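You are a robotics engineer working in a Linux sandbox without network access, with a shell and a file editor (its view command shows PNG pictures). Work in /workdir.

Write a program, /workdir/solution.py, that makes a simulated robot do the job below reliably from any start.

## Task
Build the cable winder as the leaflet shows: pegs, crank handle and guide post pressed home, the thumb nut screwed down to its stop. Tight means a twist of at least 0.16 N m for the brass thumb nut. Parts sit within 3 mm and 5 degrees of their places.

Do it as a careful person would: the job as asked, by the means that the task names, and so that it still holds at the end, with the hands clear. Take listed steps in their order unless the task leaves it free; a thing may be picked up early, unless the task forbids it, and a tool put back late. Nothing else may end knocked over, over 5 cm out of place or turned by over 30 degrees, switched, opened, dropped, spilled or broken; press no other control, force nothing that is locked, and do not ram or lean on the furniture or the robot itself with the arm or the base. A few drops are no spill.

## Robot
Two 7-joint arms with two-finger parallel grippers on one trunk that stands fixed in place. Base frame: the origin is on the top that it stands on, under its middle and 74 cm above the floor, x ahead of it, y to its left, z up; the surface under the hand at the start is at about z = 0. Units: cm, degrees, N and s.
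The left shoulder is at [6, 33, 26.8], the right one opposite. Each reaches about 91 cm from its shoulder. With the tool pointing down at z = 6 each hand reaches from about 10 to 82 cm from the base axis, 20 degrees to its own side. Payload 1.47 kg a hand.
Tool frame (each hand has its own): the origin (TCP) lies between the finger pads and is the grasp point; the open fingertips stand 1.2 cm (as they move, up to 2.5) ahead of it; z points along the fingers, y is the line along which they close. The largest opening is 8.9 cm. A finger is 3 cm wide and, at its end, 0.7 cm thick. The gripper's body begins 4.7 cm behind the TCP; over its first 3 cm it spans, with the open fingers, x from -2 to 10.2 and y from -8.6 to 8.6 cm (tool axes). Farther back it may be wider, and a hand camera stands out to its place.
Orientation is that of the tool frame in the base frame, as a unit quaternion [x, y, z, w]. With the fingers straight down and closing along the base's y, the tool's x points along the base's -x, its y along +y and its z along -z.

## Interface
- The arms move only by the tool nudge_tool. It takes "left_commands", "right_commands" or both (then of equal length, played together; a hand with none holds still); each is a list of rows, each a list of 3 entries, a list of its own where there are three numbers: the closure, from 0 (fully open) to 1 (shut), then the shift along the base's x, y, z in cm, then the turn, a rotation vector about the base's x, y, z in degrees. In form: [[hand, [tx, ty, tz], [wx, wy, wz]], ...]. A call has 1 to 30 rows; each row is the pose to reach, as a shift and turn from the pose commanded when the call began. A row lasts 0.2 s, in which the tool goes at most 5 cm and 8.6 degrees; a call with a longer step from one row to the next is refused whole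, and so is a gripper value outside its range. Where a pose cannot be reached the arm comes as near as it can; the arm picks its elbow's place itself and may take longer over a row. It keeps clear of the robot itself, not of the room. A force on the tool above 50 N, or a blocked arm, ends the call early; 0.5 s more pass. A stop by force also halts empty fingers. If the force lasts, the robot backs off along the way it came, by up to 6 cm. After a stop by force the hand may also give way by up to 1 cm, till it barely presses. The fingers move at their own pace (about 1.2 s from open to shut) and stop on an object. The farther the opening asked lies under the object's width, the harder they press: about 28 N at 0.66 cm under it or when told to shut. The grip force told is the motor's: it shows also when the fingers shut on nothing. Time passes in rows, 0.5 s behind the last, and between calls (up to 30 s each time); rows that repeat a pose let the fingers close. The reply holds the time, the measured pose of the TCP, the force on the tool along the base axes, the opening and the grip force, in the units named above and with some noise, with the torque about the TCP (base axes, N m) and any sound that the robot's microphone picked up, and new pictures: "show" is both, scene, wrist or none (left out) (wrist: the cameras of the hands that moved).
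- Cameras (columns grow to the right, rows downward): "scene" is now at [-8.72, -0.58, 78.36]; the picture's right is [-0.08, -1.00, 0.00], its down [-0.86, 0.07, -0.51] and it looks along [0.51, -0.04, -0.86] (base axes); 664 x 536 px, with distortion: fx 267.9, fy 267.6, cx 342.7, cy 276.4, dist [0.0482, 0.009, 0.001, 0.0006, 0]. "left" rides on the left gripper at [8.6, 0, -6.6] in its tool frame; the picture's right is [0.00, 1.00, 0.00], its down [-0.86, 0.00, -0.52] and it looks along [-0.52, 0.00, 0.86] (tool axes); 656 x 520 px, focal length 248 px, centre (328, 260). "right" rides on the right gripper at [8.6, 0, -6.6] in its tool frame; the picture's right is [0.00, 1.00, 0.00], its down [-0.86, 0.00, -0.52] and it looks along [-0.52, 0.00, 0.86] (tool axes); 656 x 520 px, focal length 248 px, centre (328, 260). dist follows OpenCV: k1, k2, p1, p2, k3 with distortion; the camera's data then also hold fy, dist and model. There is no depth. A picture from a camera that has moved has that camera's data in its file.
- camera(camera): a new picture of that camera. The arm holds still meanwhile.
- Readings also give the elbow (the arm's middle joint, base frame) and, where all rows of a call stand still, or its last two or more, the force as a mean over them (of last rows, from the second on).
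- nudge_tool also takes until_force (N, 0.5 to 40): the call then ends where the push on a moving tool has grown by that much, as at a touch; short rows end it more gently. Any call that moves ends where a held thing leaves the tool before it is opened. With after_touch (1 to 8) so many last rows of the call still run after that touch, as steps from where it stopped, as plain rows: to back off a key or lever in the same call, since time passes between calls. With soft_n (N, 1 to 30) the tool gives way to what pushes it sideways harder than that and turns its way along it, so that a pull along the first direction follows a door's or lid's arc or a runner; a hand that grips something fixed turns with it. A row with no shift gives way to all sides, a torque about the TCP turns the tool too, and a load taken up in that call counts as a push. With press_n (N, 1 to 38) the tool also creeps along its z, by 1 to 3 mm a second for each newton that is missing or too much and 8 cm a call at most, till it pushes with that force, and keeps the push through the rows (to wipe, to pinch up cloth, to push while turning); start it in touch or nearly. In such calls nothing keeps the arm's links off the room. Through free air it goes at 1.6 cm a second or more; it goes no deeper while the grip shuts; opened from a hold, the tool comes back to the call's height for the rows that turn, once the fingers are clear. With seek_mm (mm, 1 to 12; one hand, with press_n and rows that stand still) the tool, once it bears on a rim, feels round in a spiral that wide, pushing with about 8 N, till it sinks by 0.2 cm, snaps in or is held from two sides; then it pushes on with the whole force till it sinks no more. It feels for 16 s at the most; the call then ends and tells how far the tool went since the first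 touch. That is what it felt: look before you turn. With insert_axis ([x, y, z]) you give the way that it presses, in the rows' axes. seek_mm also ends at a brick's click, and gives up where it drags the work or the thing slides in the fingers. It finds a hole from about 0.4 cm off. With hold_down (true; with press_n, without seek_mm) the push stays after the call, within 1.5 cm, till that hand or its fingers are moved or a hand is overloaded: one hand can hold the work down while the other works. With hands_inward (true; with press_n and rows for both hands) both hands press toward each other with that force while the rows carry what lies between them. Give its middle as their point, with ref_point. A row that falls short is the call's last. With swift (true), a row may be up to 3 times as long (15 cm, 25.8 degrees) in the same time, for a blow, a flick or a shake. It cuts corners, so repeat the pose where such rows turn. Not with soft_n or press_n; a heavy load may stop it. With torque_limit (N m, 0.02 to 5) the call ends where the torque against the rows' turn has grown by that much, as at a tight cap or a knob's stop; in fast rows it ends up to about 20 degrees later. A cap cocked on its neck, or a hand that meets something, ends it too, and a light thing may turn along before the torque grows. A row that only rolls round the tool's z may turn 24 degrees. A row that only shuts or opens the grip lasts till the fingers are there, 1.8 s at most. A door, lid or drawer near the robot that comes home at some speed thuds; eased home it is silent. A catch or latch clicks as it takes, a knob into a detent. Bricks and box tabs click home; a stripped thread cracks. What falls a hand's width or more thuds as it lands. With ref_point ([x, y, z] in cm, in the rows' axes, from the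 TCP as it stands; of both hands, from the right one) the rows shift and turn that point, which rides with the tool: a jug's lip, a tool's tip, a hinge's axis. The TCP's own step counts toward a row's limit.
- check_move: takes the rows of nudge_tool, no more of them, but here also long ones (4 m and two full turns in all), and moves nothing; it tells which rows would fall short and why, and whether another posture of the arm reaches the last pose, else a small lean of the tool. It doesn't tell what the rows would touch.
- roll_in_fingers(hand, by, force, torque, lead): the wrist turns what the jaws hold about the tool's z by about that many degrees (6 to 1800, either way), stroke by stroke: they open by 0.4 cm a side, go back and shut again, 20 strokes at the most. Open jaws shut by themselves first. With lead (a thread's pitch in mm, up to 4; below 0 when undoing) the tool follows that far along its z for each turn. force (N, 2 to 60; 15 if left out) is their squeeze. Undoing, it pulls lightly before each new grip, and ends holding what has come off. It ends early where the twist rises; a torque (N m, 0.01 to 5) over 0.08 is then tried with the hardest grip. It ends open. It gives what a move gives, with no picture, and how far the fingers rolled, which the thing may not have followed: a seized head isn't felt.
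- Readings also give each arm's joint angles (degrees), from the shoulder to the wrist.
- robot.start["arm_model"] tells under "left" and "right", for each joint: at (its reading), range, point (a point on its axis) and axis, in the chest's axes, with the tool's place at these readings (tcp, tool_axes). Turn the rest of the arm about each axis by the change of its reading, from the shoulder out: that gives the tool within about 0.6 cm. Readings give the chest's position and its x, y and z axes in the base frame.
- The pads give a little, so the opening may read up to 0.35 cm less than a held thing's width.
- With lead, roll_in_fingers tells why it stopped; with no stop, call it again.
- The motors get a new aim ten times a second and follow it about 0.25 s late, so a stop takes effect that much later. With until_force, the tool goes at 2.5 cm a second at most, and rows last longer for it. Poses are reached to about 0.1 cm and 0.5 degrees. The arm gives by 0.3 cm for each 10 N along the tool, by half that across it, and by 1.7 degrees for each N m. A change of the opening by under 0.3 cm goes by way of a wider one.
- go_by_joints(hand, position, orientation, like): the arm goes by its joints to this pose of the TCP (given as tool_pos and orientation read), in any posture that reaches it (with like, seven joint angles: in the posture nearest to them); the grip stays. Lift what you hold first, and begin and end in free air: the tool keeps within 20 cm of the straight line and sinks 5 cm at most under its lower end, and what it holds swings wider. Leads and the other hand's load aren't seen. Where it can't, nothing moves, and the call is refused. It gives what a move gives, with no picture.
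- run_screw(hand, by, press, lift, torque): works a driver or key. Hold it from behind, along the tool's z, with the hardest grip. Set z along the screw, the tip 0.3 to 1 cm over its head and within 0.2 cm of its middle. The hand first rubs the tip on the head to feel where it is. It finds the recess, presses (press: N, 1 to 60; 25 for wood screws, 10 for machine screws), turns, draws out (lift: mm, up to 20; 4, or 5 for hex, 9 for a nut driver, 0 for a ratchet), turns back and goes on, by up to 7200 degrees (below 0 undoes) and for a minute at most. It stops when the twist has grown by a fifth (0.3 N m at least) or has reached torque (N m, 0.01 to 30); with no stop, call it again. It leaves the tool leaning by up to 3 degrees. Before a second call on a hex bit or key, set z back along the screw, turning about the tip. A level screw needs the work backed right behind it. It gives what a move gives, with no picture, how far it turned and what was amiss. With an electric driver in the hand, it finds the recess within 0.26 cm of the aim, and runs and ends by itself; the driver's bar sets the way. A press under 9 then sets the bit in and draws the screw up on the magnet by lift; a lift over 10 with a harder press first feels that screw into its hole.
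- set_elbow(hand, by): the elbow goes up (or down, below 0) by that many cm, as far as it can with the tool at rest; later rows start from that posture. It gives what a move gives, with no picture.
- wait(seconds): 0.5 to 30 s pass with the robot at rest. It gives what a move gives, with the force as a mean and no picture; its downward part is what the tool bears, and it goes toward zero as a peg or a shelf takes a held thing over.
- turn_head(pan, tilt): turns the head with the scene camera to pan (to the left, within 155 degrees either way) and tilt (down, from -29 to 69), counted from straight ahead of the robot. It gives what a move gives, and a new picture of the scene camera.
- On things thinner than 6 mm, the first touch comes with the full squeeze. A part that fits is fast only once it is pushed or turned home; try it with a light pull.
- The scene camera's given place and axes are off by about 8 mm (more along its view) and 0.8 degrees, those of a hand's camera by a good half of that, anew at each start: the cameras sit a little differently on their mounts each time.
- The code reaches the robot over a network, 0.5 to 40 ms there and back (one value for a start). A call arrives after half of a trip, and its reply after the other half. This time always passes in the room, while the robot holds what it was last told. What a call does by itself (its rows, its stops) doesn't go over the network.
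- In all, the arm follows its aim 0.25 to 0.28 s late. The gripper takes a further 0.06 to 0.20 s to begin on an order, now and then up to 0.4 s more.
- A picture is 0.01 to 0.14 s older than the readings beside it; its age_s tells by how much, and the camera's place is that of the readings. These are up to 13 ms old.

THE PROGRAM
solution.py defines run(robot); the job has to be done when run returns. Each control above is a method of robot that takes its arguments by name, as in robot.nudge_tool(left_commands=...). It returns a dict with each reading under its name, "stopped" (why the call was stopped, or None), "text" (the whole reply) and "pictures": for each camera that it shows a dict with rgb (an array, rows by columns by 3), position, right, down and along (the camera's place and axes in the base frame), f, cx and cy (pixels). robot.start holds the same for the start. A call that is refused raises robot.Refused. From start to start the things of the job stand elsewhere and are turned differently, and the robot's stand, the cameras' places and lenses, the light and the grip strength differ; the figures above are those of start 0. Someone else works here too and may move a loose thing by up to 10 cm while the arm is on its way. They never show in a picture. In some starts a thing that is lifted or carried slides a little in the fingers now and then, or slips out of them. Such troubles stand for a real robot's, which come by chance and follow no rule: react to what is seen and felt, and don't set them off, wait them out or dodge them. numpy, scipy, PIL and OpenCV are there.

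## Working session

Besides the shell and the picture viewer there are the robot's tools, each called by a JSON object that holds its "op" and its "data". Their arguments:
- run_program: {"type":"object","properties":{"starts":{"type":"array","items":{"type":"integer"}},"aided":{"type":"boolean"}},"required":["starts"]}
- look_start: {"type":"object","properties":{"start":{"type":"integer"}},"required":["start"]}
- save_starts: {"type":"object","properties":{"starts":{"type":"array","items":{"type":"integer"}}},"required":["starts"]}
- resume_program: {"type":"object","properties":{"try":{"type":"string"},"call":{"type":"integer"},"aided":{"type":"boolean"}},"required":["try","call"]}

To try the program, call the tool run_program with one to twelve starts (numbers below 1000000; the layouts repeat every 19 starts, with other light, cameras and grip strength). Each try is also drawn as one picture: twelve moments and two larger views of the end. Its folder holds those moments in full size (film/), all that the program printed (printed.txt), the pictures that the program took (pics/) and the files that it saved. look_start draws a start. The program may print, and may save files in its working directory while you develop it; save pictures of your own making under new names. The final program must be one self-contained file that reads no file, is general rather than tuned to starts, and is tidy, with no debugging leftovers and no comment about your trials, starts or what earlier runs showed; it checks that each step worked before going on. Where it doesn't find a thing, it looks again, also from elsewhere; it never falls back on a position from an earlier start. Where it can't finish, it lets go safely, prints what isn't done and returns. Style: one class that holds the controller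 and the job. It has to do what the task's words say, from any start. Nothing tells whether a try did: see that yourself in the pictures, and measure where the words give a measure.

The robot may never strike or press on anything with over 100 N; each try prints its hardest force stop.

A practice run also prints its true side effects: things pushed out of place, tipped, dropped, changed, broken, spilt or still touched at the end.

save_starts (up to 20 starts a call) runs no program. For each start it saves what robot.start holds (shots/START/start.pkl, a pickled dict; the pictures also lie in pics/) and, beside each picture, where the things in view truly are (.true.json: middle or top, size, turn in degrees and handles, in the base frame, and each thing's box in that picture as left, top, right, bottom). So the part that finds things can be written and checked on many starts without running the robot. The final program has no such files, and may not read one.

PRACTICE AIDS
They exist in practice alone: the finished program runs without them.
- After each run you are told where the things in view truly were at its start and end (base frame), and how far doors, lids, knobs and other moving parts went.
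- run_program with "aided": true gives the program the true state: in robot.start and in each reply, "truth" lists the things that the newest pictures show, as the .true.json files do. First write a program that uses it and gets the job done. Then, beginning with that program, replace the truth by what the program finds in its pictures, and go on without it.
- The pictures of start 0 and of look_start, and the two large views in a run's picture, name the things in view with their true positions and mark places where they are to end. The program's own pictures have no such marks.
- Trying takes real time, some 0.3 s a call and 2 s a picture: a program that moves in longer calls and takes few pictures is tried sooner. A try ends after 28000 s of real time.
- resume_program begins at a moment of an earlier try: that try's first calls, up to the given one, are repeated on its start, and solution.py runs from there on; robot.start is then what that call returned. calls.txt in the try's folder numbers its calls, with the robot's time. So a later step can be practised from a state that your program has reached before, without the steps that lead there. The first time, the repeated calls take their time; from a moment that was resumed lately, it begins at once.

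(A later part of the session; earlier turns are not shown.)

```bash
        hand = self.hand
        self.move(hand, [raised(self.pose(hand), self.depth(seat) - 1.4)], .12, until_force=5)
        for force in (13, 20):
            snapped = "snap" in str(self.reply.get("heard"))
            self.nudge(hand, [self.pose(hand)] * 8, press_n=force, insert_axis=[0, 0, -1])
            if snapped or "snap" in str(self.reply.get("heard")):
                return True
            if self.depth(seat) < .3:
                return False
        return self.depth(seat) > seat.entry - seat.z - .15

    def slide_on(self, seat):
        """Let a part down the axle.  Returns whether it came to where the hand is done with it."""
        hand, full = self.hand, seat.entry - self.goal(seat).pos[2]
        for depth, pace in ((.4, .12), (full - 1.3, .5), (full + .3 * (seat.kind != "ring"), .15)):
            if depth > self.depth(seat):
                if not self.move(hand, [raised(self.pose(hand), self.depth(seat) - depth)], pace, until_force=4):
                    break
        return self.depth(seat) > full - (.8 if seat.kind == "ring" else .25)

    def tighten(self):
        """Screw the nut down until the twist shows that it has met its stop."""
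        hand, width = self.hand, self.hold.width
        pos, rot = self.pose(hand)
        centred = np.append(self.foot.pos[:2], RELEASE["nut"] + GRIP_HEIGHTS["nut"][0] + fingertip(width)), attitude(heading_of(rot))
        self.hand = self.hold = None
        if np.linalg.norm(centred[0] - pos) > .25 or rot[2, 2] > -.999:
            self.set_opening(hand, width + 1)
            self.move(hand, [centred])
        for _ in range(4):
            self.reply = self.robot.roll_in_fingers(hand=hand, by=1080, force=15, torque=NUT_TORQUE, lead=1.25)
            self.closure[hand] = 1 - self.reply[hand + "_grip_width"] / 8.9
            if self.reply["stopped"]:
                break
        if "rose to the torque" not in str(self.reply["stopped"]):
            raise RuntimeError("the nut didn't come tight")

    def mount(self, way):
        hand, seat = self.hand, way.seat

        def aim(offset=(0, 0, 0)):
            goal = shifted(self.goal(seat, seat.entry), np.insert(offset, 2, 0))
            return tool_pose(self.hold, goal, way.spin)

        def align():
            view = self.look(hand)
            self.track_hold(view)
            self.track_winder(view)

        self.travel(hand, way.pose)
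        align()
        for offset in SEARCH:
            self.lower(hand, aim(), [1.6, 1])
            align()
            self.lower(hand, aim(offset), [.7, .45, .3, .18])
            if self.press_home(seat) if seat.kind in PINS else self.slide_on(seat):
                break
            self.move(hand, [raised(self.pose(hand), self.depth(seat) + 1.6)], .5)
        else:
            raise RuntimeError(f"the {seat.kind} doesn't go in")
        if seat.kind in DISCS:
            yaw = bearing(self.in_hand()[0].rot[:, 0])
            home = bearing(self.foot.rot[:, 0])
            self.spool = body("spool", self.foot.pos, turn((home + wrap(yaw - home, 90) if seat.kind == "blue" else yaw) * UP))
        if seat.kind == "nut":
            self.tighten()
        else:
            self.let_go(1)
        self.move(hand, [self.aloft(hand, self.pose(hand))], 1.5)
        view = self.look(hand)
        self.track_winder(view)
        if not self.is_seated([view], seat):
            raise RuntimeError(f"the {seat.kind} isn't seen at its seat")
        self.done.append(seat)
        print(f"The {seat.kind} is mounted.")

    # ------------------------------------------------------------------------ the job

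    def step(self):
        """Bring the next part to its seat, or at least nearer to it."""
        seats = self.next_seats()
        if not self.hand:
            self.pick(self.choose_pick(seats))
        if self.hand and abs(self.hold.rot[2, 2]) < .5:
            self.hand_over()
        if self.hand:
            firm = self.hold.kind != "peg" or self.hold.pos[2] < 6.2
            spins = range(0, 360, 90) if self.hold.kind in DISCS else SPINS
            ways = self.mountings(self.hold, seats, spins) if firm else []
            for way in ways:
                way.cost += 2 * (way.hold.kind == "yellow" and way.spin != 0)
                way.cost += abs(polar(way.hand, way.pose)[3] - polar(way.hand, self.pose(way.hand))[3]) / 200
            way = self.cheapest(ways, self.hand)
            if way:
                self.mount(way)
            else:
                self.set_down()

    def recover(self):
        """Lift the hands clear after a trouble, and notice if the held part is gone."""
        for hand in SIDE:
            if hand not in self.parked:
                if hand != self.hand:
                    self.set_opening(hand, max(self.reply[hand + "_grip_width"], 8.9 * (1 - self.closure[hand])))
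                self.move(hand, [self.aloft(hand, self.pose(hand))], 1.5)
        if self.hand:
            self.check_grip()

    def build(self):
        surveyed, tries = False, 0
        while len(self.done) < len(SEATS) and tries < 8:
            count = len(self.done)
            try:
                if not surveyed:
                    self.recover()
                    self.survey()
                    surveyed = True
                if len(self.done) < len(SEATS):
                    self.step()
            except (RuntimeError, self.robot.Refused) as trouble:
                print(f"Trouble: {trouble}.")
                surveyed = False
            tries = 0 if len(self.done) > count else tries + 1

    def finish(self):
        """Put down what is still held, take the hands away, and tell what is left undone."""
        for action in (self.recover, lambda: self.hand and self.set_down(), lambda: self.park("left"), lambda: self.park("right")):
            try:
                action()
            except (RuntimeError, self.robot.Refused) as trouble:
                print(f"Trouble: {trouble}.")
        undone = [seat.kind for seat in SEATS if seat not in self.done]
        print("Not done: " + ", ".join(undone) if undone else "The cable winder is built.")


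def run(robot):
    job = CableWinder(robot)
    job.build()
    job.finish()
EOF
python3 - <<'EOF'
s=open('/workdir/src/p3_plan.py').read()
s+='''

def other_hand(hand):
    return "left" if hand == "right" else "right"


def turning_cost(pick, put):
    """A cost for the turn between two ways; a disc's holes have to come out along the foot, as in the leaflet."""
    spin = put.spin - pick.spin
    if pick.hold.kind in DISCS and spin % 90:
        return np.inf
    swings = [polar(way.hand, way.pose)[3] for way in (pick, put)]
    return abs(swings[1] - swings[0]) / 200 + 2 * (pick.hold.kind == "yellow" and spin != 0)
'''
open('/workdir/src/p3_plan.py','w').write(s)
s=open('/workdir/src/p2_find.py').read()
s=s.replace("def calibrate(views, things)","def fit_mounts(views, things)")
s=s.replace("[play, play, 1e-3, spin], reaches, others)","[play, play, 1e-3, spin], reaches, lambda x: others)")
open('/workdir/src/p2_find.py','w').write(s)
s=open('/workdir/src/p1_vision.py').read()
s=s.replace("def fit(scene, spread, reaches=(5, 3, 2, 1.5), others=()):","def fit(scene, spread, reaches, others=lambda x: []):")
s=s.replace("visible_edges(view, thing, others)\n            offsets","visible_edges(view, thing, others(x))\n            offsets")
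s=s.replace("scene(x) lists (view, body) pairs; spread is how far each parameter is expected to be from 0.","scene(x) lists (view, body) pairs and others(x) the bodies that may hide them; spread is how far each\n    parameter is expected to be from 0, and reaches how many pixels away an edge is sought in each round.")
open('/workdir/src/p1_vision.py','w').write(s)
EOF
cat > t16.py <<'EOF'
import sys,time,pickle; sys.path.insert(0,'/workdir/src')
from data import *
import p4_job as V
from p4_job import *
KIT={}
class R:
    Refused=KeyError
for s in map(int,sys.argv[1:]):
    views,T,L=survey(V,s); t0=time.time()
    R.start=L[0][2]; j=CableWinder(R); j.spot_foot(); f0=j.foot
    views=j.calibrate([prepared(v) for v in views]); ok=j.find_winder(views); j.take_stock(views)
    TB=[tbody(V,t) for t in T]; f=[t for t in TB if t.kind=='foot'][0]
    print(s,ok,'scene foot d %.1f'%np.linalg.norm(spun(f0,180).pos+f0.pos-f.pos-spun(f,180).pos),'foot %.2f'%np.linalg.norm(j.foot.pos-f.pos),j.missing(),j.done,'%.0fs'%(time.time()-t0))
    pickle.dump((j.foot,j.loose,j.clutter,j.reply['head pan, tilt']),open(f'v/kit{s}.pkl','wb'))
EOF
(python3 t16.py 0 1 2 3 4 5 6 7 8 9 > v/o1.txt 2>&1 &) ; python3 t16.py 10 11 12 13 14 15 16 17 18; sleep 15; cat v/o1.txt
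```

```text
10 True scene foot d 2.9 foot 0.05 [] [] 15s
11 True scene foot d 1.0 foot 0.01 [] [] 18s
12 True scene foot d 2.3 foot 0.07 [] [] 16s
13 True scene foot d 1.7 foot 0.16 [] [] 17s
14 True scene foot d 1.2 foot 0.09 [] [] 16s
15 True scene foot d 3.1 foot 0.06 [] [] 42s
16 True scene foot d 1.1 foot 0.06 [] [] 16s
17 True scene foot d 0.3 foot 0.12 [] [] 42s
18 True scene foot d 1.4 foot 0.04 [] [] 16s
0 True scene foot d 2.3 foot 0.02 [] [] 15s
1 True scene foot d 3.8 foot 0.13 [] [] 18s
2 True scene foot d 1.5 foot 0.07 [] [] 17s
3 True scene foot d 3.5 foot 0.02 [] [] 22s
4 True scene foot d 1.7 foot 0.10 [] [] 17s
5 True scene foot d 1.8 foot 0.02 [] [] 17s
6 True scene foot d 2.8 foot 0.09 [] [] 15s
7 True scene foot d 1.8 foot 0.01 [] [] 14s
8 True scene foot d 2.1 foot 0.13 [] [] 16s
9 True scene foot d 1.8 foot 0.08 [] [] 16s
```

```bash
cd /workdir; ls; wc -l src/*.py; cat src/p1_vision.py
```

```text
cams.py
lst.py
pics
runs
shots
solution.py
src
start0
t1.py
t10.py
t11.py
t12.py
t13.py
t14.py
t15.py
t16.py
t2.py
t3.py
t4.py
t5.py
t6.py
t7.py
t8.py
t9.py
v
   22 src/data.py
   77 src/devbase.py
   50 src/dims.py
  349 src/p1_vision.py
  253 src/p2_find.py
  128 src/p3_plan.py
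  587 src/p4_job.py
   48 src/probe.py
   33 src/rl.py
 1547 total
"""Build the cable winder: ring, blue disc, four pegs, yellow disc, nut, handle, post.

Lengths are in cm, angles in degrees and forces in N.  Every part is found by fitting its
outline to the hand cameras' pictures, and the same fit calibrates those cameras.
"""
from collections import namedtuple
from functools import cache
from itertools import product
from types import SimpleNamespace as Record

import cv2
import numpy as np
from scipy.ndimage import distance_transform_edt
from scipy.spatial.transform import Rotation

# ---------------------------------------------------------------------------- the parts

# Turned outlines as (radius, height), from the underside round to the top.
PROFILE = {
    "peg": [(0, 0), (.37, 0), (.37, 1.0), (.7, 1.0), (.7, 4.26), (.39, 4.26), (.39, 4.86), (.16, 5.28), (0, 5.28)],
    "handle": [(0, 0), (.34, 0), (.34, .97), (.59, .97), (.59, 2.55), (.79, 3.15), (.79, 4.96), (.43, 5.3), (0, 5.3)],
    "post": [(0, 0), (.36, 0), (.36, 1.13), (.69, 1.13), (.69, 4.2), (.89, 4.4), (.89, 4.55), (.45, 5.2), (.45, 5.5),
             (.89, 6.0), (.89, 6.91), (.71, 7.1), (0, 7.1)],
    "ring": [(.42, 0), (1.38, 0), (1.38, 1.18), (.42, 1.18)],
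    "nut": [(.43, 0), (.8, 0), (.8, .35), (1.46, .35), (1.46, 1.41), (.43, 1.41)],
    "blue": [(.43, 0), (4.59, 0), (4.59, 1.19), (1.1, 1.19), (1.1, 3.2), (.43, 3.2)],
    "yellow": [(.43, 0), (4.6, 0), (4.6, 1.01), (1.1, 1.01), (1.1, 2.45), (.43, 2.45)],
    "foot": [(0, 1.62), (.39, 1.62), (.39, 11.35), (.2, 11.6), (0, 11.6)],
}
# Plates as (lowest x, highest x, half width, height, corner radius); the foot's origin is its axle.
PLATE = {"foot": (-5.35, 10.27, 4.81, 1.62, .8), "block": (-6.8, 6.8, 5.0, 1.8, .05)}
# Holes as (x, y, height of the mouth, radius).
PEG_HOLES = [(3, 0), (0, 3), (-3, 0), (0, -3)]
HOLES = {
    "blue": [(x, y, 1.11, .42) for x, y in PEG_HOLES],
    "yellow": [(x, y, .97, .45) for x, y in PEG_HOLES] + [(2.44, -2.44, .97, .38)],
    "foot": [(8.5, 0, 1.54, .43)],
    "block": [(x, y, 1.8, .45) for x in (-4.4, 0, 4.4) for y in (-2.6, 2.6)],
}
LENGTH = {kind: profile[-1][1] for kind, profile in PROFILE.items()}
RADIUS = {kind: max(profile)[0] for kind, profile in PROFILE.items()}
FACE = {"foot": 1.62, "block": 1.8, "blue": 1.19, "yellow": 1.01}
DISCS = ("blue", "yellow")
PINS = ("post", "handle", "peg")
SMALL = ("ring", "nut", *PINS)

# The leaflet's steps: where each part's underside ends, and the height at which it meets its axle or hole.
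Seat = namedtuple("Seat", "kind x y z entry")
SEATS = [Seat("ring", 0, 0, 1.8, 11.6), Seat("blue", 0, 0, 3.0, 11.6),
         *[Seat("peg", x, y, 3.2, 4.19) for x, y in PEG_HOLES],
         Seat("yellow", 0, 0, 7.6, 11.6), Seat("nut", 0, 0, 10.2, 11.6),
         Seat("handle", 2.44, -2.44, 7.65, 8.61), Seat("post", 8.5, 0, .55, 1.62)]

UP = np.array([0., 0., 1.])
SIDE = {"right": -1, "left": 1}
SHOULDER = {"left": np.array([6, 33, 26.8]), "right": np.array([6, -33, 26.8])}
CAMERA = np.array([8.64, 0, -6.6])


# ---------------------------------------------------------------------------- geometry

def turn(vector):
    """The rotation matrix of a rotation vector in degrees."""
    return Rotation.from_rotvec(np.asarray(vector, float), degrees=True).as_matrix()


def turn_between(start, end):
    """The rotation vector, in base axes and degrees, that takes one attitude to another."""
    return Rotation.from_matrix(end @ start.T).as_rotvec(degrees=True)


def unit(vector):
    return vector / np.maximum(np.linalg.norm(vector, axis=-1, keepdims=True), 1e-9)


def bearing(vector):
    return np.degrees(np.arctan2(vector[1], vector[0]))


def wrap(angle, period=360):
    return (angle + period / 2) % period - period / 2


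def body(kind, pos, rot=None):
    return Record(kind=kind, pos=np.array(pos, float), rot=np.eye(3) if rot is None else rot)


def inside(thing, points):
    """Which points lie within a body."""
    x, y, z = np.moveaxis((points - thing.pos) @ thing.rot, -1, 0)
    within = np.zeros(x.shape, bool)
    if thing.kind in PROFILE:
        radii, heights = np.array(PROFILE[thing.kind][1:-1]).T
        limit = np.interp(z, heights + 1e-6 * np.arange(len(heights)), radii, 0, 0)
        within |= (np.hypot(x, y) < limit) & (np.hypot(x, y) >= PROFILE[thing.kind][0][0])
    if thing.kind in PLATE:
        low, high, half, top, corner = PLATE[thing.kind]
        along = np.maximum(np.abs(x - (low + high) / 2) - (high - low) / 2 + corner, 0)
        within |= (np.hypot(along, np.maximum(np.abs(y) - half + corner, 0)) < corner) & (z > 0) & (z < top)
    return within


def circle(x, y, z, radius, count):
    """Points on a level circle, their tangents and their outward directions."""
    angle = (np.arange(count) + .5) * 2 * np.pi / count
    outward = np.stack([np.cos(angle), np.sin(angle), 0 * angle], 1)
    return np.array([x, y, z]) + radius * outward, np.cross(UP, outward), outward


def turned_edges(profile, eye):
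    """The outline and the sharp rims of a turned shape, as (points, tangents, outward) triples."""
    corners = np.array(profile, float)
    steps = np.diff(corners, axis=0)
    normals = unit(np.stack([steps[:, 1], -steps[:, 0]], 1))
    reach, toward = np.hypot(eye[0], eye[1]), np.arctan2(eye[1], eye[0])
    edges = []
    for (radius, z), step, (out, up) in zip(corners, steps, normals):
        cosine = (radius - up * (eye[2] - z) / out) / max(reach, 1e-6) if out > .3 else 2
        if abs(cosine) < .97:
            count = max(1, round(np.hypot(*step) / .2))
            for angle in toward + np.arccos(cosine) * np.array([-1, 1]):
                plane = np.array([[np.cos(angle), np.sin(angle), 0], UP])
                points = ([radius, z] + np.outer((np.arange(count) + .5) / count, step)) @ plane
                edges.append((points, np.tile(unit(step) @ plane, (count, 1)), np.tile([out, up] @ plane, (count, 1))))
    for (radius, z), below, above in zip(corners[1:], normals, normals[1:]):
        if below[0] * above[1] - below[1] * above[0] > .05:
            points, tangents, outward = circle(0, 0, z, radius, int(12 + 20 * radius))
            faces = [n[0] * outward + n[1] * UP for n in (below, above)]
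            front = [np.sum(face * (eye - points), 1) > 0 for face in faces]
            keep = (front[0] | front[1]) if below @ above < .3 else (front[0] ^ front[1])
            edges.append((points[keep], tangents[keep], unit(faces[0] + faces[1])[keep]))
    bore, top = corners[-1]
    if bore > 0 and eye[2] > top:
        edges.append(circle(0, 0, top, bore, 16)[:2] + (np.tile(UP, (16, 1)),))
    return edges


def plate_edges(plate):
    low, high, half, top, corner = plate
    ends = np.array([[low, -half, top], [high, -half, top], [high, half, top], [low, half, top]])
    edges = []
    for start, end in zip(ends, np.roll(ends, -1, 0)):
        along = unit(end - start)
        points = start + np.outer(np.arange(corner + .2, np.linalg.norm(end - start) - corner, .4), along)
        edges.append((points, np.tile(along, (len(points), 1)), np.tile(unit(np.cross(along, UP) + UP), (len(points), 1))))
    return edges


def model_edges(kind, eye):
    """The edges that a part shows to an eye, all in the part's own frame."""
    edges = turned_edges(PROFILE[kind], eye) if kind in PROFILE else []
    if kind in PLATE:
        edges += plate_edges(PLATE[kind])
    for x, y, z, radius in HOLES.get(kind, []):
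        edges.append(circle(x, y, z, radius, 16)[:2] + (np.tile(5 * UP, (16, 1)),))
    return [np.concatenate(column) for column in zip(*edges)]


# ---------------------------------------------------------------------------- the gripper

def fingertip(opening):
    """How far the fingertips stand ahead of the TCP."""
    return float(np.interp(opening, [0, 1.3, 2.2, 3.6, 5, 6.2, 7.5, 8.9], [2.48, 2.56, 2.56, 2.5, 2.34, 2.12, 1.78, 1.28]))


def gripper_boxes(opening):
    """Fingers, links, housing, wrist and camera as (low corner, high corner) in the tool frame."""
    tip, half = fingertip(opening), opening / 2
    side = [((-1.5, half, tip - 2.2), (1.5, half + .75, tip)),
            ((-1.55, half, tip - 3.8), (1.55, half + 1.3, tip - 2.2)),
            ((-1.7, min(half, 2.5), -4.7), (1.7, half + 2.9, tip - 3.8)),
            ((-1.7, half + 1, -9), (1.7, 5.8 + .6 * half, -3))]
    mirrored = [((lo[0], -hi[1], lo[2]), (hi[0], -lo[1], hi[2])) for lo, hi in side]
    return np.array(side + mirrored + [((-2, -5, -9), (2, 5, -4.7)), ((-3.8, -5.5, -28), (3.6, 5.5, -6.2)),
                                       ((-5.7, -2.5, -28), (4.5, 2.5, -7)), ((3.6, -2.2, -11), (10.3, 2.2, -6))])


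def attitude(heading, tilt=0):
    """The tool pointing down with its camera toward a heading; a tilt above 0 raises the camera."""
    return turn([0, 0, heading]) @ turn([0, -tilt, 0]) @ np.diag([1., -1., -1.])


def heading_of(rot):
    return bearing(rot[:, 1]) + 90


def polar(hand, pose):
    """A pose as radius and bearing from the shoulder, height, and the camera's swing away from that bearing."""
    offset = pose[0] - SHOULDER[hand]
    return np.array([np.hypot(*offset[:2]), bearing(offset), pose[0][2], wrap(heading_of(pose[1]) - bearing(offset))])


def arc(hand, start, end):
    """Poses that lead round the shoulder to an end pose, so that the wrist never winds through its stop."""
    first, last = polar(hand, start), polar(hand, end)
    leans = [turn([0, 0, -heading_of(rot)]) @ rot for _, rot in (start, end)]
    count = int(1 + np.max(np.abs(last - first) / [60, 30, 60, 60]))
    poses = []
    for share in np.arange(1, count) / count:
        radius, angle, height, swing = first + share * (last - first)
        x, y, _ = SHOULDER[hand] + turn([0, 0, angle])[:, 0] * radius
        rot = turn([0, 0, angle + swing]) @ turn(share * turn_between(*leans)) @ leans[0]
        poses.append((np.array([min(x, max(start[0][0], end[0][0], 36)), y, height]), rot))
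    return poses + [end]


def subdivide(poses, length, angle):
    """The poses after the first, with others between them so that no step is longer than given."""
    steps = []
    for (start, start_rot), (end, end_rot) in zip(poses, poses[1:]):
        twist = turn_between(start_rot, end_rot)
        count = int(1 + max(np.linalg.norm(end - start) / length, np.linalg.norm(twist) / angle))
        steps += [(start + share * (end - start), turn(share * twist) @ start_rot)
                  for share in np.arange(1, count + 1) / count]
    return steps


# ---------------------------------------------------------------------------- pictures

def pixels(view, local):
    """The pixels of points given in a camera's own axes."""
    flat = local[..., :2] / np.maximum(local[..., 2:], .5)
    if view.dist is not None:
        square = np.sum(flat ** 2, -1, keepdims=True)
        flat = flat * (1 + view.dist[0] * square + view.dist[1] * square ** 2)
    return flat * view.focal + view.centre


def project(view, points):
    return pixels(view, (points - view.eye) @ view.axes)


def on_level(view, spots, height):
    """Where the rays through some pixels meet a level plane."""
    matrix = np.array([[view.focal[0], 0, view.centre[0]], [0, view.focal[1], view.centre[1]], [0, 0, 1]])
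    flat = cv2.undistortPoints(np.array(spots, float).reshape(-1, 1, 2), matrix, view.dist)[:, 0]
    rays = np.column_stack([flat, np.ones(len(flat))]) @ view.axes.T
    return view.eye + rays * (height - view.eye[2]) / np.minimum(rays[:, 2:], -1e-3)


def sample(image, spots):
    """An image's values at fractional pixels."""
    flat = spots.reshape(-1, 2).astype(np.float32)
    padded = np.pad(flat, ((0, -len(flat) % 1024 + 1024), (0, 0))).reshape(-1, 1024, 2)
    values = cv2.remap(image, padded, None, cv2.INTER_LINEAR, borderMode=cv2.BORDER_REPLICATE)
    return values.reshape(-1, *image.shape[2:])[:len(flat)].reshape(spots.shape[:-1] + image.shape[2:])


def hidden(points, eye, blockers):
    """Which points some bodies hide from an eye."""
    steps = np.concatenate([np.arange(.08, 2, .12), np.arange(2, 14, .3)])
    path = points[:, None] + unit(eye - points)[:, None] * steps[:, None]
    return np.any([inside(thing, path).any(1) for thing in blockers], 0)


def in_sight(view, points, blockers=()):
    """Which points are in a picture, hidden neither by its own gripper nor by the given bodies."""
    spots = project(view, points)
    seen = ((points - view.eye) @ view.axes[:, 2] > 2) & np.all((spots > 4) & (spots < view.size - 5), 1)
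    if view.hand:
        eye = (view.eye - view.tool_pos) @ view.tool_rot
        rays = (points - view.eye) @ view.tool_rot + 1e-9
        hits = (view.boxes[:, :, None] - eye) / rays
        enter, leave = hits.min(1).max(-1), hits.max(1).min(-1)
        seen &= ~np.any((enter < leave) & (enter < 1) & (leave > 0), 0)
    return seen & ~hidden(points, view.eye, blockers) if blockers else seen


def visible_edges(view, thing, others=()):
    """A body's edge points in its own frame, with their pixels and their normals in the picture."""
    points, tangents, outward = model_edges(thing.kind, (view.eye - thing.pos) @ thing.rot)
    world = thing.pos + points @ thing.rot.T
    seen = in_sight(view, world + .04 * outward @ thing.rot.T, [thing, *others])
    spots = project(view, world[seen])
    along = unit(project(view, world[seen] + .01 * tangents[seen] @ thing.rot.T) - spots)
    return points[seen], spots, along[:, ::-1] * [1, -1]


def match_edges(view, spots, normals, reach):
    """For each model point, the offset along its normal to the likeliest edge, and its contrast."""
    offsets = np.arange(-reach - 1.5, reach + 1.51, .5)
    lines = spots[:, None] + normals[:, None] * offsets[:, None]
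    colours = sum(sample(view.image, lines + side * normals[:, None, ::-1] * [1, -1]) for side in (-1, 0, 1)) / 3
    change = np.linalg.norm(colours[:, 2:] - colours[:, :-2], axis=-1)
    contrast = change / (np.linalg.norm(colours[:, 1:-1], axis=-1) + 40)
    middle, offsets = change[:, 1:-1], offsets[2:-2]
    peaks = (middle >= change[:, :-2]) & (middle >= change[:, 2:])
    merit = peaks * np.sqrt(contrast[:, 1:-1]) * np.exp(-.5 * (offsets / reach) ** 2)
    best, rows = merit.argmax(1), np.arange(len(spots))
    before, peak, after = (change[rows, best + i] for i in range(3))
    shift = np.clip(.5 * (before - after) / np.minimum(before - 2 * peak + after, -1e-6), -.5, .5)
    return offsets[best] + .5 * shift, contrast[rows, best + 1] * peaks[rows, best]


def fit(scene, spread, reaches, others=lambda x: []):
    """Fit parameters so that model edges lie on the pictures' edges.

    scene(x) lists (view, body) pairs and others(x) the bodies that may hide them; spread is how far each
    parameter is expected to be from 0, and reaches how many pixels away an edge is sought in each round.
    The result holds x, its standard errors, and for each pair the share of edge points found.
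    """
    spread = np.array(spread, float)
    x = np.zeros(len(spread))
    for reach in reaches:
        targets = []
        for view, thing in scene(x):
            points, spots, normals = visible_edges(view, thing, others(x))
            offsets, contrast = match_edges(view, spots, normals, reach)
            targets.append((points, normals, np.sum(spots * normals, 1) + offsets, contrast))

        def misses(x):
            return np.concatenate([np.sum(project(view, thing.pos + points @ thing.rot.T) * normals, 1) - aim
                                   for (view, thing), (points, normals, aim, _) in zip(scene(x), targets)])

        contrast = np.concatenate([target[3] for target in targets])
        miss = misses(x)
        slopes = np.stack([(misses(x + 1e-3 * axis) - miss) / 1e-3 for axis in np.eye(len(x))], 1)
        step = np.zeros(len(x))
        for width in np.geomspace(reach, max(.35, reach / 6), 6):
            weights = np.clip(contrast / .04, 0, 1) ** 2 / (1 + ((miss + slopes @ step) / width) ** 2) ** 2
            normal = slopes.T @ (slopes * weights[:, None]) + np.diag(spread ** -2)
            step = -np.linalg.solve(normal, slopes.T @ (weights * miss) + x / spread ** 2)
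        x = x + step
    found = (np.abs(miss + slopes @ step) < .8) * np.clip(contrast / .02 - .5, 0, 1)
    shares = np.split(found, np.cumsum([len(target[0]) for target in targets])[:-1])
    return Record(x=x, error=np.sqrt(np.diag(np.linalg.inv(normal))), counts=np.array([len(s) for s in shares]),
                  shares=np.array([s.sum() / max(len(s), 1) for s in shares]), share=found.sum() / max(len(found), 1))


def mounted(view, correction):
    """A hand camera's view with a correction (shift and turn, in the tool's axes) of its mount."""
    return Record(**{**vars(view), "eye": view.tool_pos + view.tool_rot @ (CAMERA + correction[:3]),
                     "axes": turn(view.tool_rot @ correction[3:]) @ view.given_axes})


def make_view(reply, name):
    picture = reply["pictures"][name]
    axes = np.array([picture["right"], picture["down"], picture["along"]], float).T
    view = Record(hand=None, rgb=picture["rgb"], eye=np.array(picture["position"], float), axes=axes, given_axes=axes,
                  image=cv2.GaussianBlur(picture["rgb"].astype(np.float32), (0, 0), .6),
                  focal=np.array([picture["f"], picture.get("fy", picture["f"])], float),
                  centre=np.array([picture["cx"], picture["cy"]], float) - .5,
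                  size=np.array(picture["rgb"].shape[1::-1]),
                  dist=np.array(picture["dist"], float) if "dist" in picture else None)
    if name != "scene":
        view.hand, view.boxes = name, gripper_boxes(reply[name + "_grip_width"] + .16)[:-1]
        view.tool_pos = np.array(reply[name + "_tool_pos"], float)
        view.tool_rot = Rotation.from_quat(reply[name + "_orientation"]).as_matrix()
    return view
```

```bash
cd /workdir; cat src/p2_find.py
```

```text
from p1_vision import *


# ---------------------------------------------------------------------------- finding things

# Colours against the table's, as the mean and spread of log brightness, log red/green and log green/blue.
TONE = {
    "table": ((0, 0, 0), (.3, .05, .06)),
    "foot": ((-.32, -.34, .03), (.45, .15, .12)),
    "block": ((-.06, .21, .32), (.4, .08, .13)),
    "blue": ((-.53, -.45, -.59), (.5, .28, .25)),
    "yellow": ((-.2, .15, 1.4), (.5, .1, .5)),
    "ring": ((-.31, .56, .76), (.5, .16, .45)),
    "nut": ((-.5, .23, 1.0), (.6, .12, .45)),
    "peg": ((.05, 0, 0), (.4, .09, .1)),
    "handle": ((-.95, 1.15, .17), (.6, .4, .35)),
    "post": ((-1.41, 0, .05), (.5, .18, .22)),
}
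CELL = .5
AREA = np.stack(np.meshgrid(np.arange(-6, 72, CELL), np.arange(-68, 58, CELL), 0., indexing="ij"), -1)[:, :, 0]


def prepared(view):
    """A view with its colours taken against the table's, and with the strength and direction of its edges."""
    table = AREA[20:104:3, 20:-20:3].reshape(-1, 3)
    table = table[in_sight(view, table)]
    white = np.median(sample(view.image, project(view, table)), 0) if len(table) else view.image.mean((0, 1))
    logs = np.log(view.image / white + .03).astype(np.float32)
    view.tone = np.dstack([logs.mean(2), logs[..., 0] - logs[..., 1], logs[..., 1] - logs[..., 2]])
    soft = cv2.GaussianBlur(np.log(view.image + 25), (0, 0), .6)
    across, down = (cv2.Sobel(soft, -1, *order, scale=1 / 8) for order in ((1, 0), (0, 1)))
    products = np.dstack([np.mean(a * b, 2) for a, b in ((across, across), (across, down), (down, down))])
    view.tensor = cv2.GaussianBlur(products, (0, 0), 1)
    view.busy = cv2.GaussianBlur(np.minimum(np.sqrt(products[..., 0] + products[..., 2]) / .02, 1) ** 2, (0, 0), 4)
    view.table_seen = in_sight(view, AREA.reshape(-1, 3) + UP).reshape(AREA.shape[:2])
    return view


def likeness(view, kind, points):
    """How well the colours at some points suit a kind of thing, from 0 to 1."""
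    mean, spread = TONE[kind]
    return np.exp(-.5 * np.sum(((sample(view.tone, project(view, points)) - mean) / spread) ** 2, -1))


def edginess(view, points, tangents):
    """How clearly edges run through some points along the given directions, from -1 to 1."""
    spots = project(view, points)
    x, y = np.moveaxis(unit(project(view, points + .01 * tangents) - spots), -1, 0)
    xx, xy, yy = np.moveaxis(sample(view.tensor, spots), -1, 0)
    along = xx * x * x + 2 * xy * x * y + yy * y * y
    return (xx + yy - 2 * along) / (xx + yy + .008 ** 2)


def from_above(views, measure):
    """A measure over the table's cells, as the mean of the views that show them, the nearer counting more."""
    weights = [view.table_seen * (30 / np.linalg.norm(AREA - view.eye, axis=-1)) ** 2 for view in views]
    return sum(weight * measure(view) for weight, view in zip(weights, views)) / (sum(weights) + .05)


def flat_scores(views, kind, height=0):
    """How well a plate or a disc suits each cell of the table, for each of its turns."""
    likely = from_above(views, lambda view: likeness(view, kind, AREA + (height + FACE[kind]) * UP))
    patch = AREA[:57, :57] - AREA[28, 28] + .5 * UP
    scores = []
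    for yaw in range(0, 360 if kind in PLATE else 1, 5):
        shape = inside(body(kind, [0, 0, 0], turn([0, 0, yaw])), patch).astype(np.float32)
        border = cv2.dilate(shape, np.ones((5, 5))) - shape
        scores.append(cv2.filter2D(likely, -1, shape / shape.sum() - border / border.sum()))
    return np.array(scores)


def rough_flat(views, kind, riders=()):
    """The rough place of a plate or a disc on the table, helped by the discs that ride on it; or None."""
    scores = flat_scores(views, kind) + sum(flat_scores(views, rider.kind, rider.z) for rider in riders)
    yaw, *cell = np.unravel_index(scores.argmax(), scores.shape)
    return body(kind, AREA[tuple(cell)], turn(5 * yaw * UP)) if scores.max() > .15 else None


def spun(thing, angle):
    """A body turned about the vertical through its middle."""
    pivot = thing.pos + thing.rot[:, 0] * (sum(PLATE[thing.kind][:2]) / 2 if thing.kind in PLATE else 0)
    return body(thing.kind, pivot + turn(angle * UP) @ (thing.pos - pivot), turn(angle * UP) @ thing.rot)


def turned_to_holes(views, thing):
    """A plate or a disc, turned the way in which the pictures show its holes best."""
    ways = [spun(thing, angle) for angle in range(0, 360, 180 if thing.kind in PLATE else 2)]
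    points, tangents, _ = map(np.concatenate, zip(*[circle(*hole, 12) for hole in HOLES[thing.kind]]))
    points = np.concatenate([way.pos + points @ way.rot.T for way in ways])
    tangents = np.concatenate([tangents @ way.rot.T for way in ways])
    scores = sum(edginess(view, points, tangents) * in_sight(view, points) / np.sum((thing.pos - view.eye) ** 2) for view in views)
    return ways[scores.reshape(len(ways), -1).sum(1).argmax()]


def shifted(thing, change):
    """A body moved by x, y and z and turned about the vertical."""
    return body(thing.kind, thing.pos + change[:3], turn(change[3] * UP) @ thing.rot)


def fit_mounts(views, things):
    """Corrections of the hand cameras' mounts, and the flat things' true places, from all views together."""
    def scene(x):
        corrected = [mounted(view, x[:6] if view.hand == "left" else x[6:12]) for view in views]
        return list(product(corrected, placed(x)))

    def placed(x):
        return [shifted(thing, np.insert(change, 2, 0)) for thing, change in zip(things, x[12:].reshape(-1, 3))]

    result = fit(scene, 2 * [.4, .4, .6, .5, .5, .5] + len(things) * [.5, .5, 4], (8, 5, 3, 2, 1.5, 1.5))
    return {"left": result.x[:6], "right": result.x[6:12]}, placed(result.x)


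def refined(views, thing, others=(), play=.3, reaches=(4, 3, 2, 1.5)):
    """A body at rest, slid and turned on its support till it suits the pictures; it carries the fit's share."""
    spin = 1e-3 if thing.kind in SMALL and thing.rot[2, 2] > .9 else 4
    result = fit(lambda x: list(product(views, [shifted(thing, x)])), [play, play, 1e-3, spin], reaches, lambda x: others)
    return Record(**vars(shifted(thing, result.x)), share=result.share, count=result.counts.sum())


def footprint(thing):
    """The table's cells under a plate or a disc."""
    return inside(thing, AREA + (thing.pos[2] + .5) * UP)


def centre(part):
    return part.pos + part.rot[:, 2] * LENGTH[part.kind] / 2


def around(things, margin):
    """The table's cells within a margin of some things."""
    cells = np.zeros(AREA.shape[:2], bool)
    for thing in things:
        cells[tuple(cell_of(surface(thing)).T)] = True
    return distance_transform_edt(~cells) * CELL <= margin


def cell_of(points):
    return np.clip(np.round((points - AREA[0, 0])[..., :2] / CELL).astype(int), 0, np.array(AREA.shape[:2]) - 1)


def surface(thing):
    """Points that cover a body closely."""
    points = []
    if thing.kind in PROFILE:
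        corners = np.array(PROFILE[thing.kind], float)
        for start, end in zip(corners, corners[1:]):
            for radius, z in np.linspace(start, end, int(2 + np.linalg.norm(end - start) / .5)):
                points.append(circle(0, 0, z, radius, int(6 + 12 * radius))[0])
    if thing.kind in PLATE:
        low, high, half, top, _ = PLATE[thing.kind]
        points.append(list(product(np.linspace(low, high, 33), np.linspace(-half, half, 22), [top])))
    return thing.pos + np.concatenate(points) @ thing.rot.T


def clutter_heights(views, known):
    """A guess at the height of all that is neither table nor a known thing: the wider, the taller."""
    coloured = (from_above(views, lambda view: likeness(view, "table", AREA) ** .5) < .2) & ~around(known, .8)
    plain = from_above(views, lambda view: (likeness(view, "table", AREA) > .05) * (sample(view.busy, project(view, AREA)) < .4))
    wide = cv2.GaussianBlur(np.maximum(plain, around(known, 2)), (0, 0), 2 / CELL) < .45
    backdrop = cv2.morphologyEx(np.uint8(wide & (AREA[..., 0] > 40)), cv2.MORPH_OPEN, np.ones((5, 31)))
    wide |= np.maximum.accumulate(backdrop) > 0
    return np.maximum(3 * coloured, wide * (1 + 1.4 * CELL * distance_transform_edt(wide)))


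def colour_match(view, kind, middles):
    """How well the colours round some points suit a small part."""
    reach = .6 * RADIUS[kind] if kind not in PINS else .3
    return likeness(view, kind, middles + circle(0, 0, 0, reach, 4)[0][:, None]).mean(0)


@cache
def outlines(kind):
    """A sample of a small part's edge points and tangents, for each 10 degrees between its axis and the eye."""
    samples = []
    for angle in range(5, 180, 10):
        eye = 30 * turn([0, angle, 0])[:, 2] + UP * LENGTH[kind] / 2
        points, tangents, outward = model_edges(kind, eye)
        seen = np.flatnonzero(~hidden(points + .04 * outward, eye, [body(kind, [0, 0, 0])]))
        chosen = seen[np.linspace(0, len(seen) - 1, 32).astype(int)]
        samples.append((points[chosen] - UP * LENGTH[kind] / 2, tangents[chosen]))
    return np.array(samples)


def outline_scores(views, kind, middles, axis):
    """How well a small part's outline and colour suit the pictures, at many places."""
    total, weights = np.zeros(len(middles)), np.full(len(middles), .7)
    for view in views:
        seen = in_sight(view, middles)
        rays = view.eye - middles[seen]
        side = unit(np.cross(axis, rays))
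        frames = np.stack([np.cross(side, axis), side, 0 * side + axis], 1)
        outline = outlines(kind)[(np.degrees(np.arccos(unit(rays) @ axis)) // 10).astype(int)]
        edges = edginess(view, middles[seen, None] + outline[:, 0] @ frames, outline[:, 1] @ frames).mean(1)
        weight = (30 / np.linalg.norm(rays, axis=1)) ** 2
        total[seen] += weight * np.maximum(edges, 0) * np.sqrt(colour_match(view, kind, middles[seen]))
        weights[seen] += weight
    return total / weights


def candidates(views, kind, cells, level, lying):
    """Likely places of a small part that stands or lies at a level over some cells, the best first."""
    height = level + (RADIUS[kind] if lying else LENGTH[kind] / 2)
    middles = AREA + height * UP
    promise = cells * from_above(views, lambda view: likeness(view, kind, middles) * sample(view.busy, project(view, middles)))
    cells = promise > np.sort(promise, None)[-300 if kind != "peg" else -1500 if lying else -15000]
    cells = cv2.resize(cv2.dilate(np.uint8(cells), None), None, fx=2, fy=2, interpolation=cv2.INTER_NEAREST) > 0
    middles = middles[0, 0] + (np.argwhere(cells) - .5) @ np.eye(2, 3) * CELL / 2
    rots = [turn(yaw * UP) @ turn([0, 90, 0]) for yaw in range(0, 360, 15)] if lying else [np.eye(3)]
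    scores = np.array([outline_scores(views, kind, middles, rot[:, 2]) for rot in rots])
    best = np.zeros(cells.shape)
    best[cells] = scores.max(0)
    peaks = ((best == cv2.dilate(best, np.ones((5, 5)))) * (best - cv2.GaussianBlur(best, (0, 0), 4)))[cells]
    for index in np.argsort(-peaks)[:14 if kind == "peg" else 4]:
        if peaks[index] > .03:
            rot = rots[scores[:, index].argmax()]
            for rot in (rot, turn(180 * UP) @ rot)[:1 + lying]:
                yield body(kind, middles[index] - rot[:, 2] * LENGTH[kind] / 2, rot)


def is_there(views, part, others):
    """Whether a fitted small part has enough of its edges, the right colour, and room among the other things."""
    middle = centre(part)[None]
    colours = [colour_match(view, part.kind, middle)[0] for view in views if in_sight(view, middle)[0]]
    clash = any(inside(other, surface(part)).mean() > .2 and other.kind != "block" or inside(other, middle)[0]
                or other.kind in SMALL and np.linalg.norm(centre(other) - middle) < 1.2 for other in others)
    return part.share > .6 and part.count > 60 and max(colours, default=0) > .35 and not clash


def find_small(views, wanted, known):
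    """The wanted small parts, standing or lying on the table or on a flat thing, or standing in the block's holes."""
    flats = [thing for thing in known if thing.kind in FACE]
    tops = [(footprint(flat), flat.pos[2] + FACE[flat.kind]) for flat in flats]
    holes = [(footprint(flat), .85) for flat in flats if flat.kind == "block"]
    table = [((clutter_heights(views, known) < 7) & ~np.any([cells for cells, _ in tops], 0), 0)]
    found, missing = [], list(wanted)
    for supports, lying in ((table + holes, False), (table, True), (tops, False), (tops, True)):
        for (cells, level), kind in product(supports, PINS if lying else SMALL):
            if kind in missing:
                fitted = [refined(views, guess, known + found) for guess in candidates(views, kind, cells, level, lying)]
                for part in sorted(fitted, key=lambda part: -part.share):
                    if kind in missing and is_there(views, part, known + found):
                        found.append(part)
                        missing.remove(kind)
    return found


def find_flat(views, kind, known):
    """The block or a loose disc, in a list that is empty if it isn't seen."""
    rough = rough_flat(views, kind)
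    if rough is None:
        return []
    flat = refined(views, turned_to_holes(views, refined(views, rough, known, .5, (6, 4, 2))), known)
    return [flat] if flat.share > .5 else []
```

```bash
cd /workdir; cat src/p3_plan.py
```

```text
from p2_find import *


# ---------------------------------------------------------------------------- holding things

# How far above a standing part's underside the fingertips go; the first is preferred.
GRIP_HEIGHTS = {"ring": [.2], "nut": [.25], "blue": [1.8], "yellow": [1.3], "peg": [2.3], "handle": [2.65], "post": [4.3, 5.6]}
TILTS = (0, -18, 18, -35, 35)
PAD = np.array([0, 0, 1.5])  # the middle of the finger pads' contact, in the tool frame
CLEAR = 14.3                 # all that is carried stays above this height
OPEN_X = 24                  # from this x on the gripper can turn without meeting the mast or an arm's base
RELEASE = {"ring": 4.9, "nut": 11.0}  # where these are let go: the palm meets the axle, and the thread begins


def width_between(kind, low, high):
    radii, heights = np.array(PROFILE[kind]).T
    return 2 * radii[(heights >= low - .01) & (heights <= high + .01)].max()


def standing_hold(kind, height, tilt, cost=0):
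    """A standing part's pose in the tool frame, with the fingertips' lowest corner at a height on it."""
    width, rot, sine = width_between(kind, height, 99), attitude(0, tilt).T, np.sin(np.radians(tilt))
    crossing = np.array([-1.55 * sine, 0, fingertip(width)])
    pos = crossing - rot[:, 2] * (height + (1.5 - abs(crossing[0])) * abs(sine))
    return Record(**vars(body(kind, pos, rot)), width=width, cost=cost + abs(tilt) / 15 + (tilt > 0))


def lying_hold(kind, along, heading, cost):
    """A lying pin's pose in the tool frame, gripped from above at a distance from its lower end."""
    width, rot = width_between(kind, 0, max(along + 1.5, 1.2)), attitude(heading).T @ turn([0, 90, 0])
    pos = np.array([0, 0, fingertip(width) - RADIUS[kind] + .15]) - along * rot[:, 2]
    return Record(**vars(body(kind, pos, rot)), width=width, cost=cost)


def holds_for(part):
    if part.rot[2, 2] < .5:
        return [lying_hold(part.kind, along, heading, along + heading / 90) for along in (.8, 1.3, 1.9) for heading in (0, 180)]
    return [standing_hold(part.kind, height, tilt, 2 * rank)
            for rank, height in enumerate(GRIP_HEIGHTS[part.kind]) for tilt in TILTS]


def tool_pose(hold, place, spin=0):
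    """The tool's pose that puts a held part at a place, spun about the vertical."""
    rot = turn(spin * UP) @ place.rot @ hold.rot.T
    return place.pos - rot @ hold.pos, rot


def carried(hold, pose):
    """A held part where a pose of the tool puts it."""
    return body(hold.kind, pose[0] + pose[1] @ hold.pos, pose[1] @ hold.rot)


def slid(hold, change):
    """A hold in which the part has moved and turned between the pads."""
    rot = turn(change[3:])
    return Record(**{**vars(hold), "pos": PAD + change[:3] + rot @ (hold.pos - PAD), "rot": rot @ hold.rot})


def raised(pose, height):
    return pose[0] + height * UP, pose[1]


def staged(pose):
    """A pose moved out from between the mast and the arms' bases."""
    return np.maximum(pose[0], [OPEN_X, -np.inf, -np.inf]), pose[1]


def box_points(boxes, step=.6):
    return np.concatenate([list(product(*[np.linspace(a, b, int(2 + (b - a) / step)) for a, b in zip(low, high)]))
                           for low, high in boxes])


def robot_points(pan):
    """Points on the mast, its bracket and the arms' bases, and in the space behind them."""
    columns = [(0, 0, 4.7, 0, 7), (-.5, 0, 1.8, 7, 40), (-4, 0, 1.8, 0, 40), (-7.5, 0, 1.8, 0, 40)]
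    columns += [(x, y, radius, 0, top) for x, y, _ in SHOULDER.values() for radius, top in ((6.4, 2), (5.3, 36))]
    rings = [circle(x, y, z, radius, int(8 * radius))[0] for x, y, radius, low, high in columns for z in np.arange(low, high + .1)]
    return np.concatenate(rings + [box_points([((-10, -2.5, 8.9), (6.3, 2.5, 10.3))], .8) @ turn(pan * UP).T])


def gap(points, pose, opening):
    """The least distance between some points and the gripper; below 0 if one is inside it."""
    local = ((points - pose[0]) @ pose[1]).astype(np.float32)
    boxes = gripper_boxes(opening).astype(np.float32)[:, :, None]
    gaps = np.maximum(boxes[:, 0] - local, local - boxes[:, 1])
    return np.min(np.linalg.norm(np.maximum(gaps, 0), axis=-1) + np.minimum(gaps.max(-1), 0), initial=9)


def strain(hand, pose):
    """A cost for how near an arm is to its limits at a pose."""
    wrist = pose[0] - 24.7 * pose[1][:, 2] - SHOULDER[hand]
    along = wrist @ pose[1][:, 2]
    distance = np.hypot(along, np.linalg.norm(wrist - along * pose[1][:, 2]) - 7.6)
    swing = max(abs(polar(hand, end)[3]) for end in (pose, staged(pose)))
    if not 12.7 < distance < 64 or swing > 155:
        return np.inf
    return max(0, 17 - distance) ** 2 / 2 + max(0, distance - 48) ** 2 / 30 + max(0, swing - 115) ** 2 / 500


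def postures(hold, place, spins, margin, solid, guessed):
    """The ways for either hand to have a held part at a place, with what they cost.

    solid are points of known things and guessed are points on top of unknown ones.
    """
    solid, guessed = (points[np.linalg.norm((points - place.pos)[:, :2], axis=1) < 20] for points in (solid, guessed))
    ways = []
    for spin in spins:
        pose = tool_pose(hold, place, spin)
        strains = {hand: strain(hand, pose) for hand in SIDE}
        room = gap(solid, pose, hold.width + margin) if min(strains.values()) < np.inf else 0
        if room > .1:
            cost = 6 * max(0, 1.2 - room) ** 2 + 6 * max(0, 1 - gap(guessed, pose, hold.width + margin)) ** 2
            ways += [Record(hand=hand, hold=hold, place=place, spin=spin, pose=pose, cost=cost + extra, reachable=None)
                     for hand, extra in strains.items() if extra < np.inf]
    return ways


def other_hand(hand):
    return "left" if hand == "right" else "right"


def turning_cost(pick, put):
    """A cost for the turn between two ways; a disc's holes have to come out along the foot, as in the leaflet."""
    spin = put.spin - pick.spin
    if pick.hold.kind in DISCS and spin % 90:
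        return np.inf
    swings = [polar(way.hand, way.pose)[3] for way in (pick, put)]
    return abs(swings[1] - swings[0]) / 200 + 2 * (pick.hold.kind == "yellow" and spin != 0)
```

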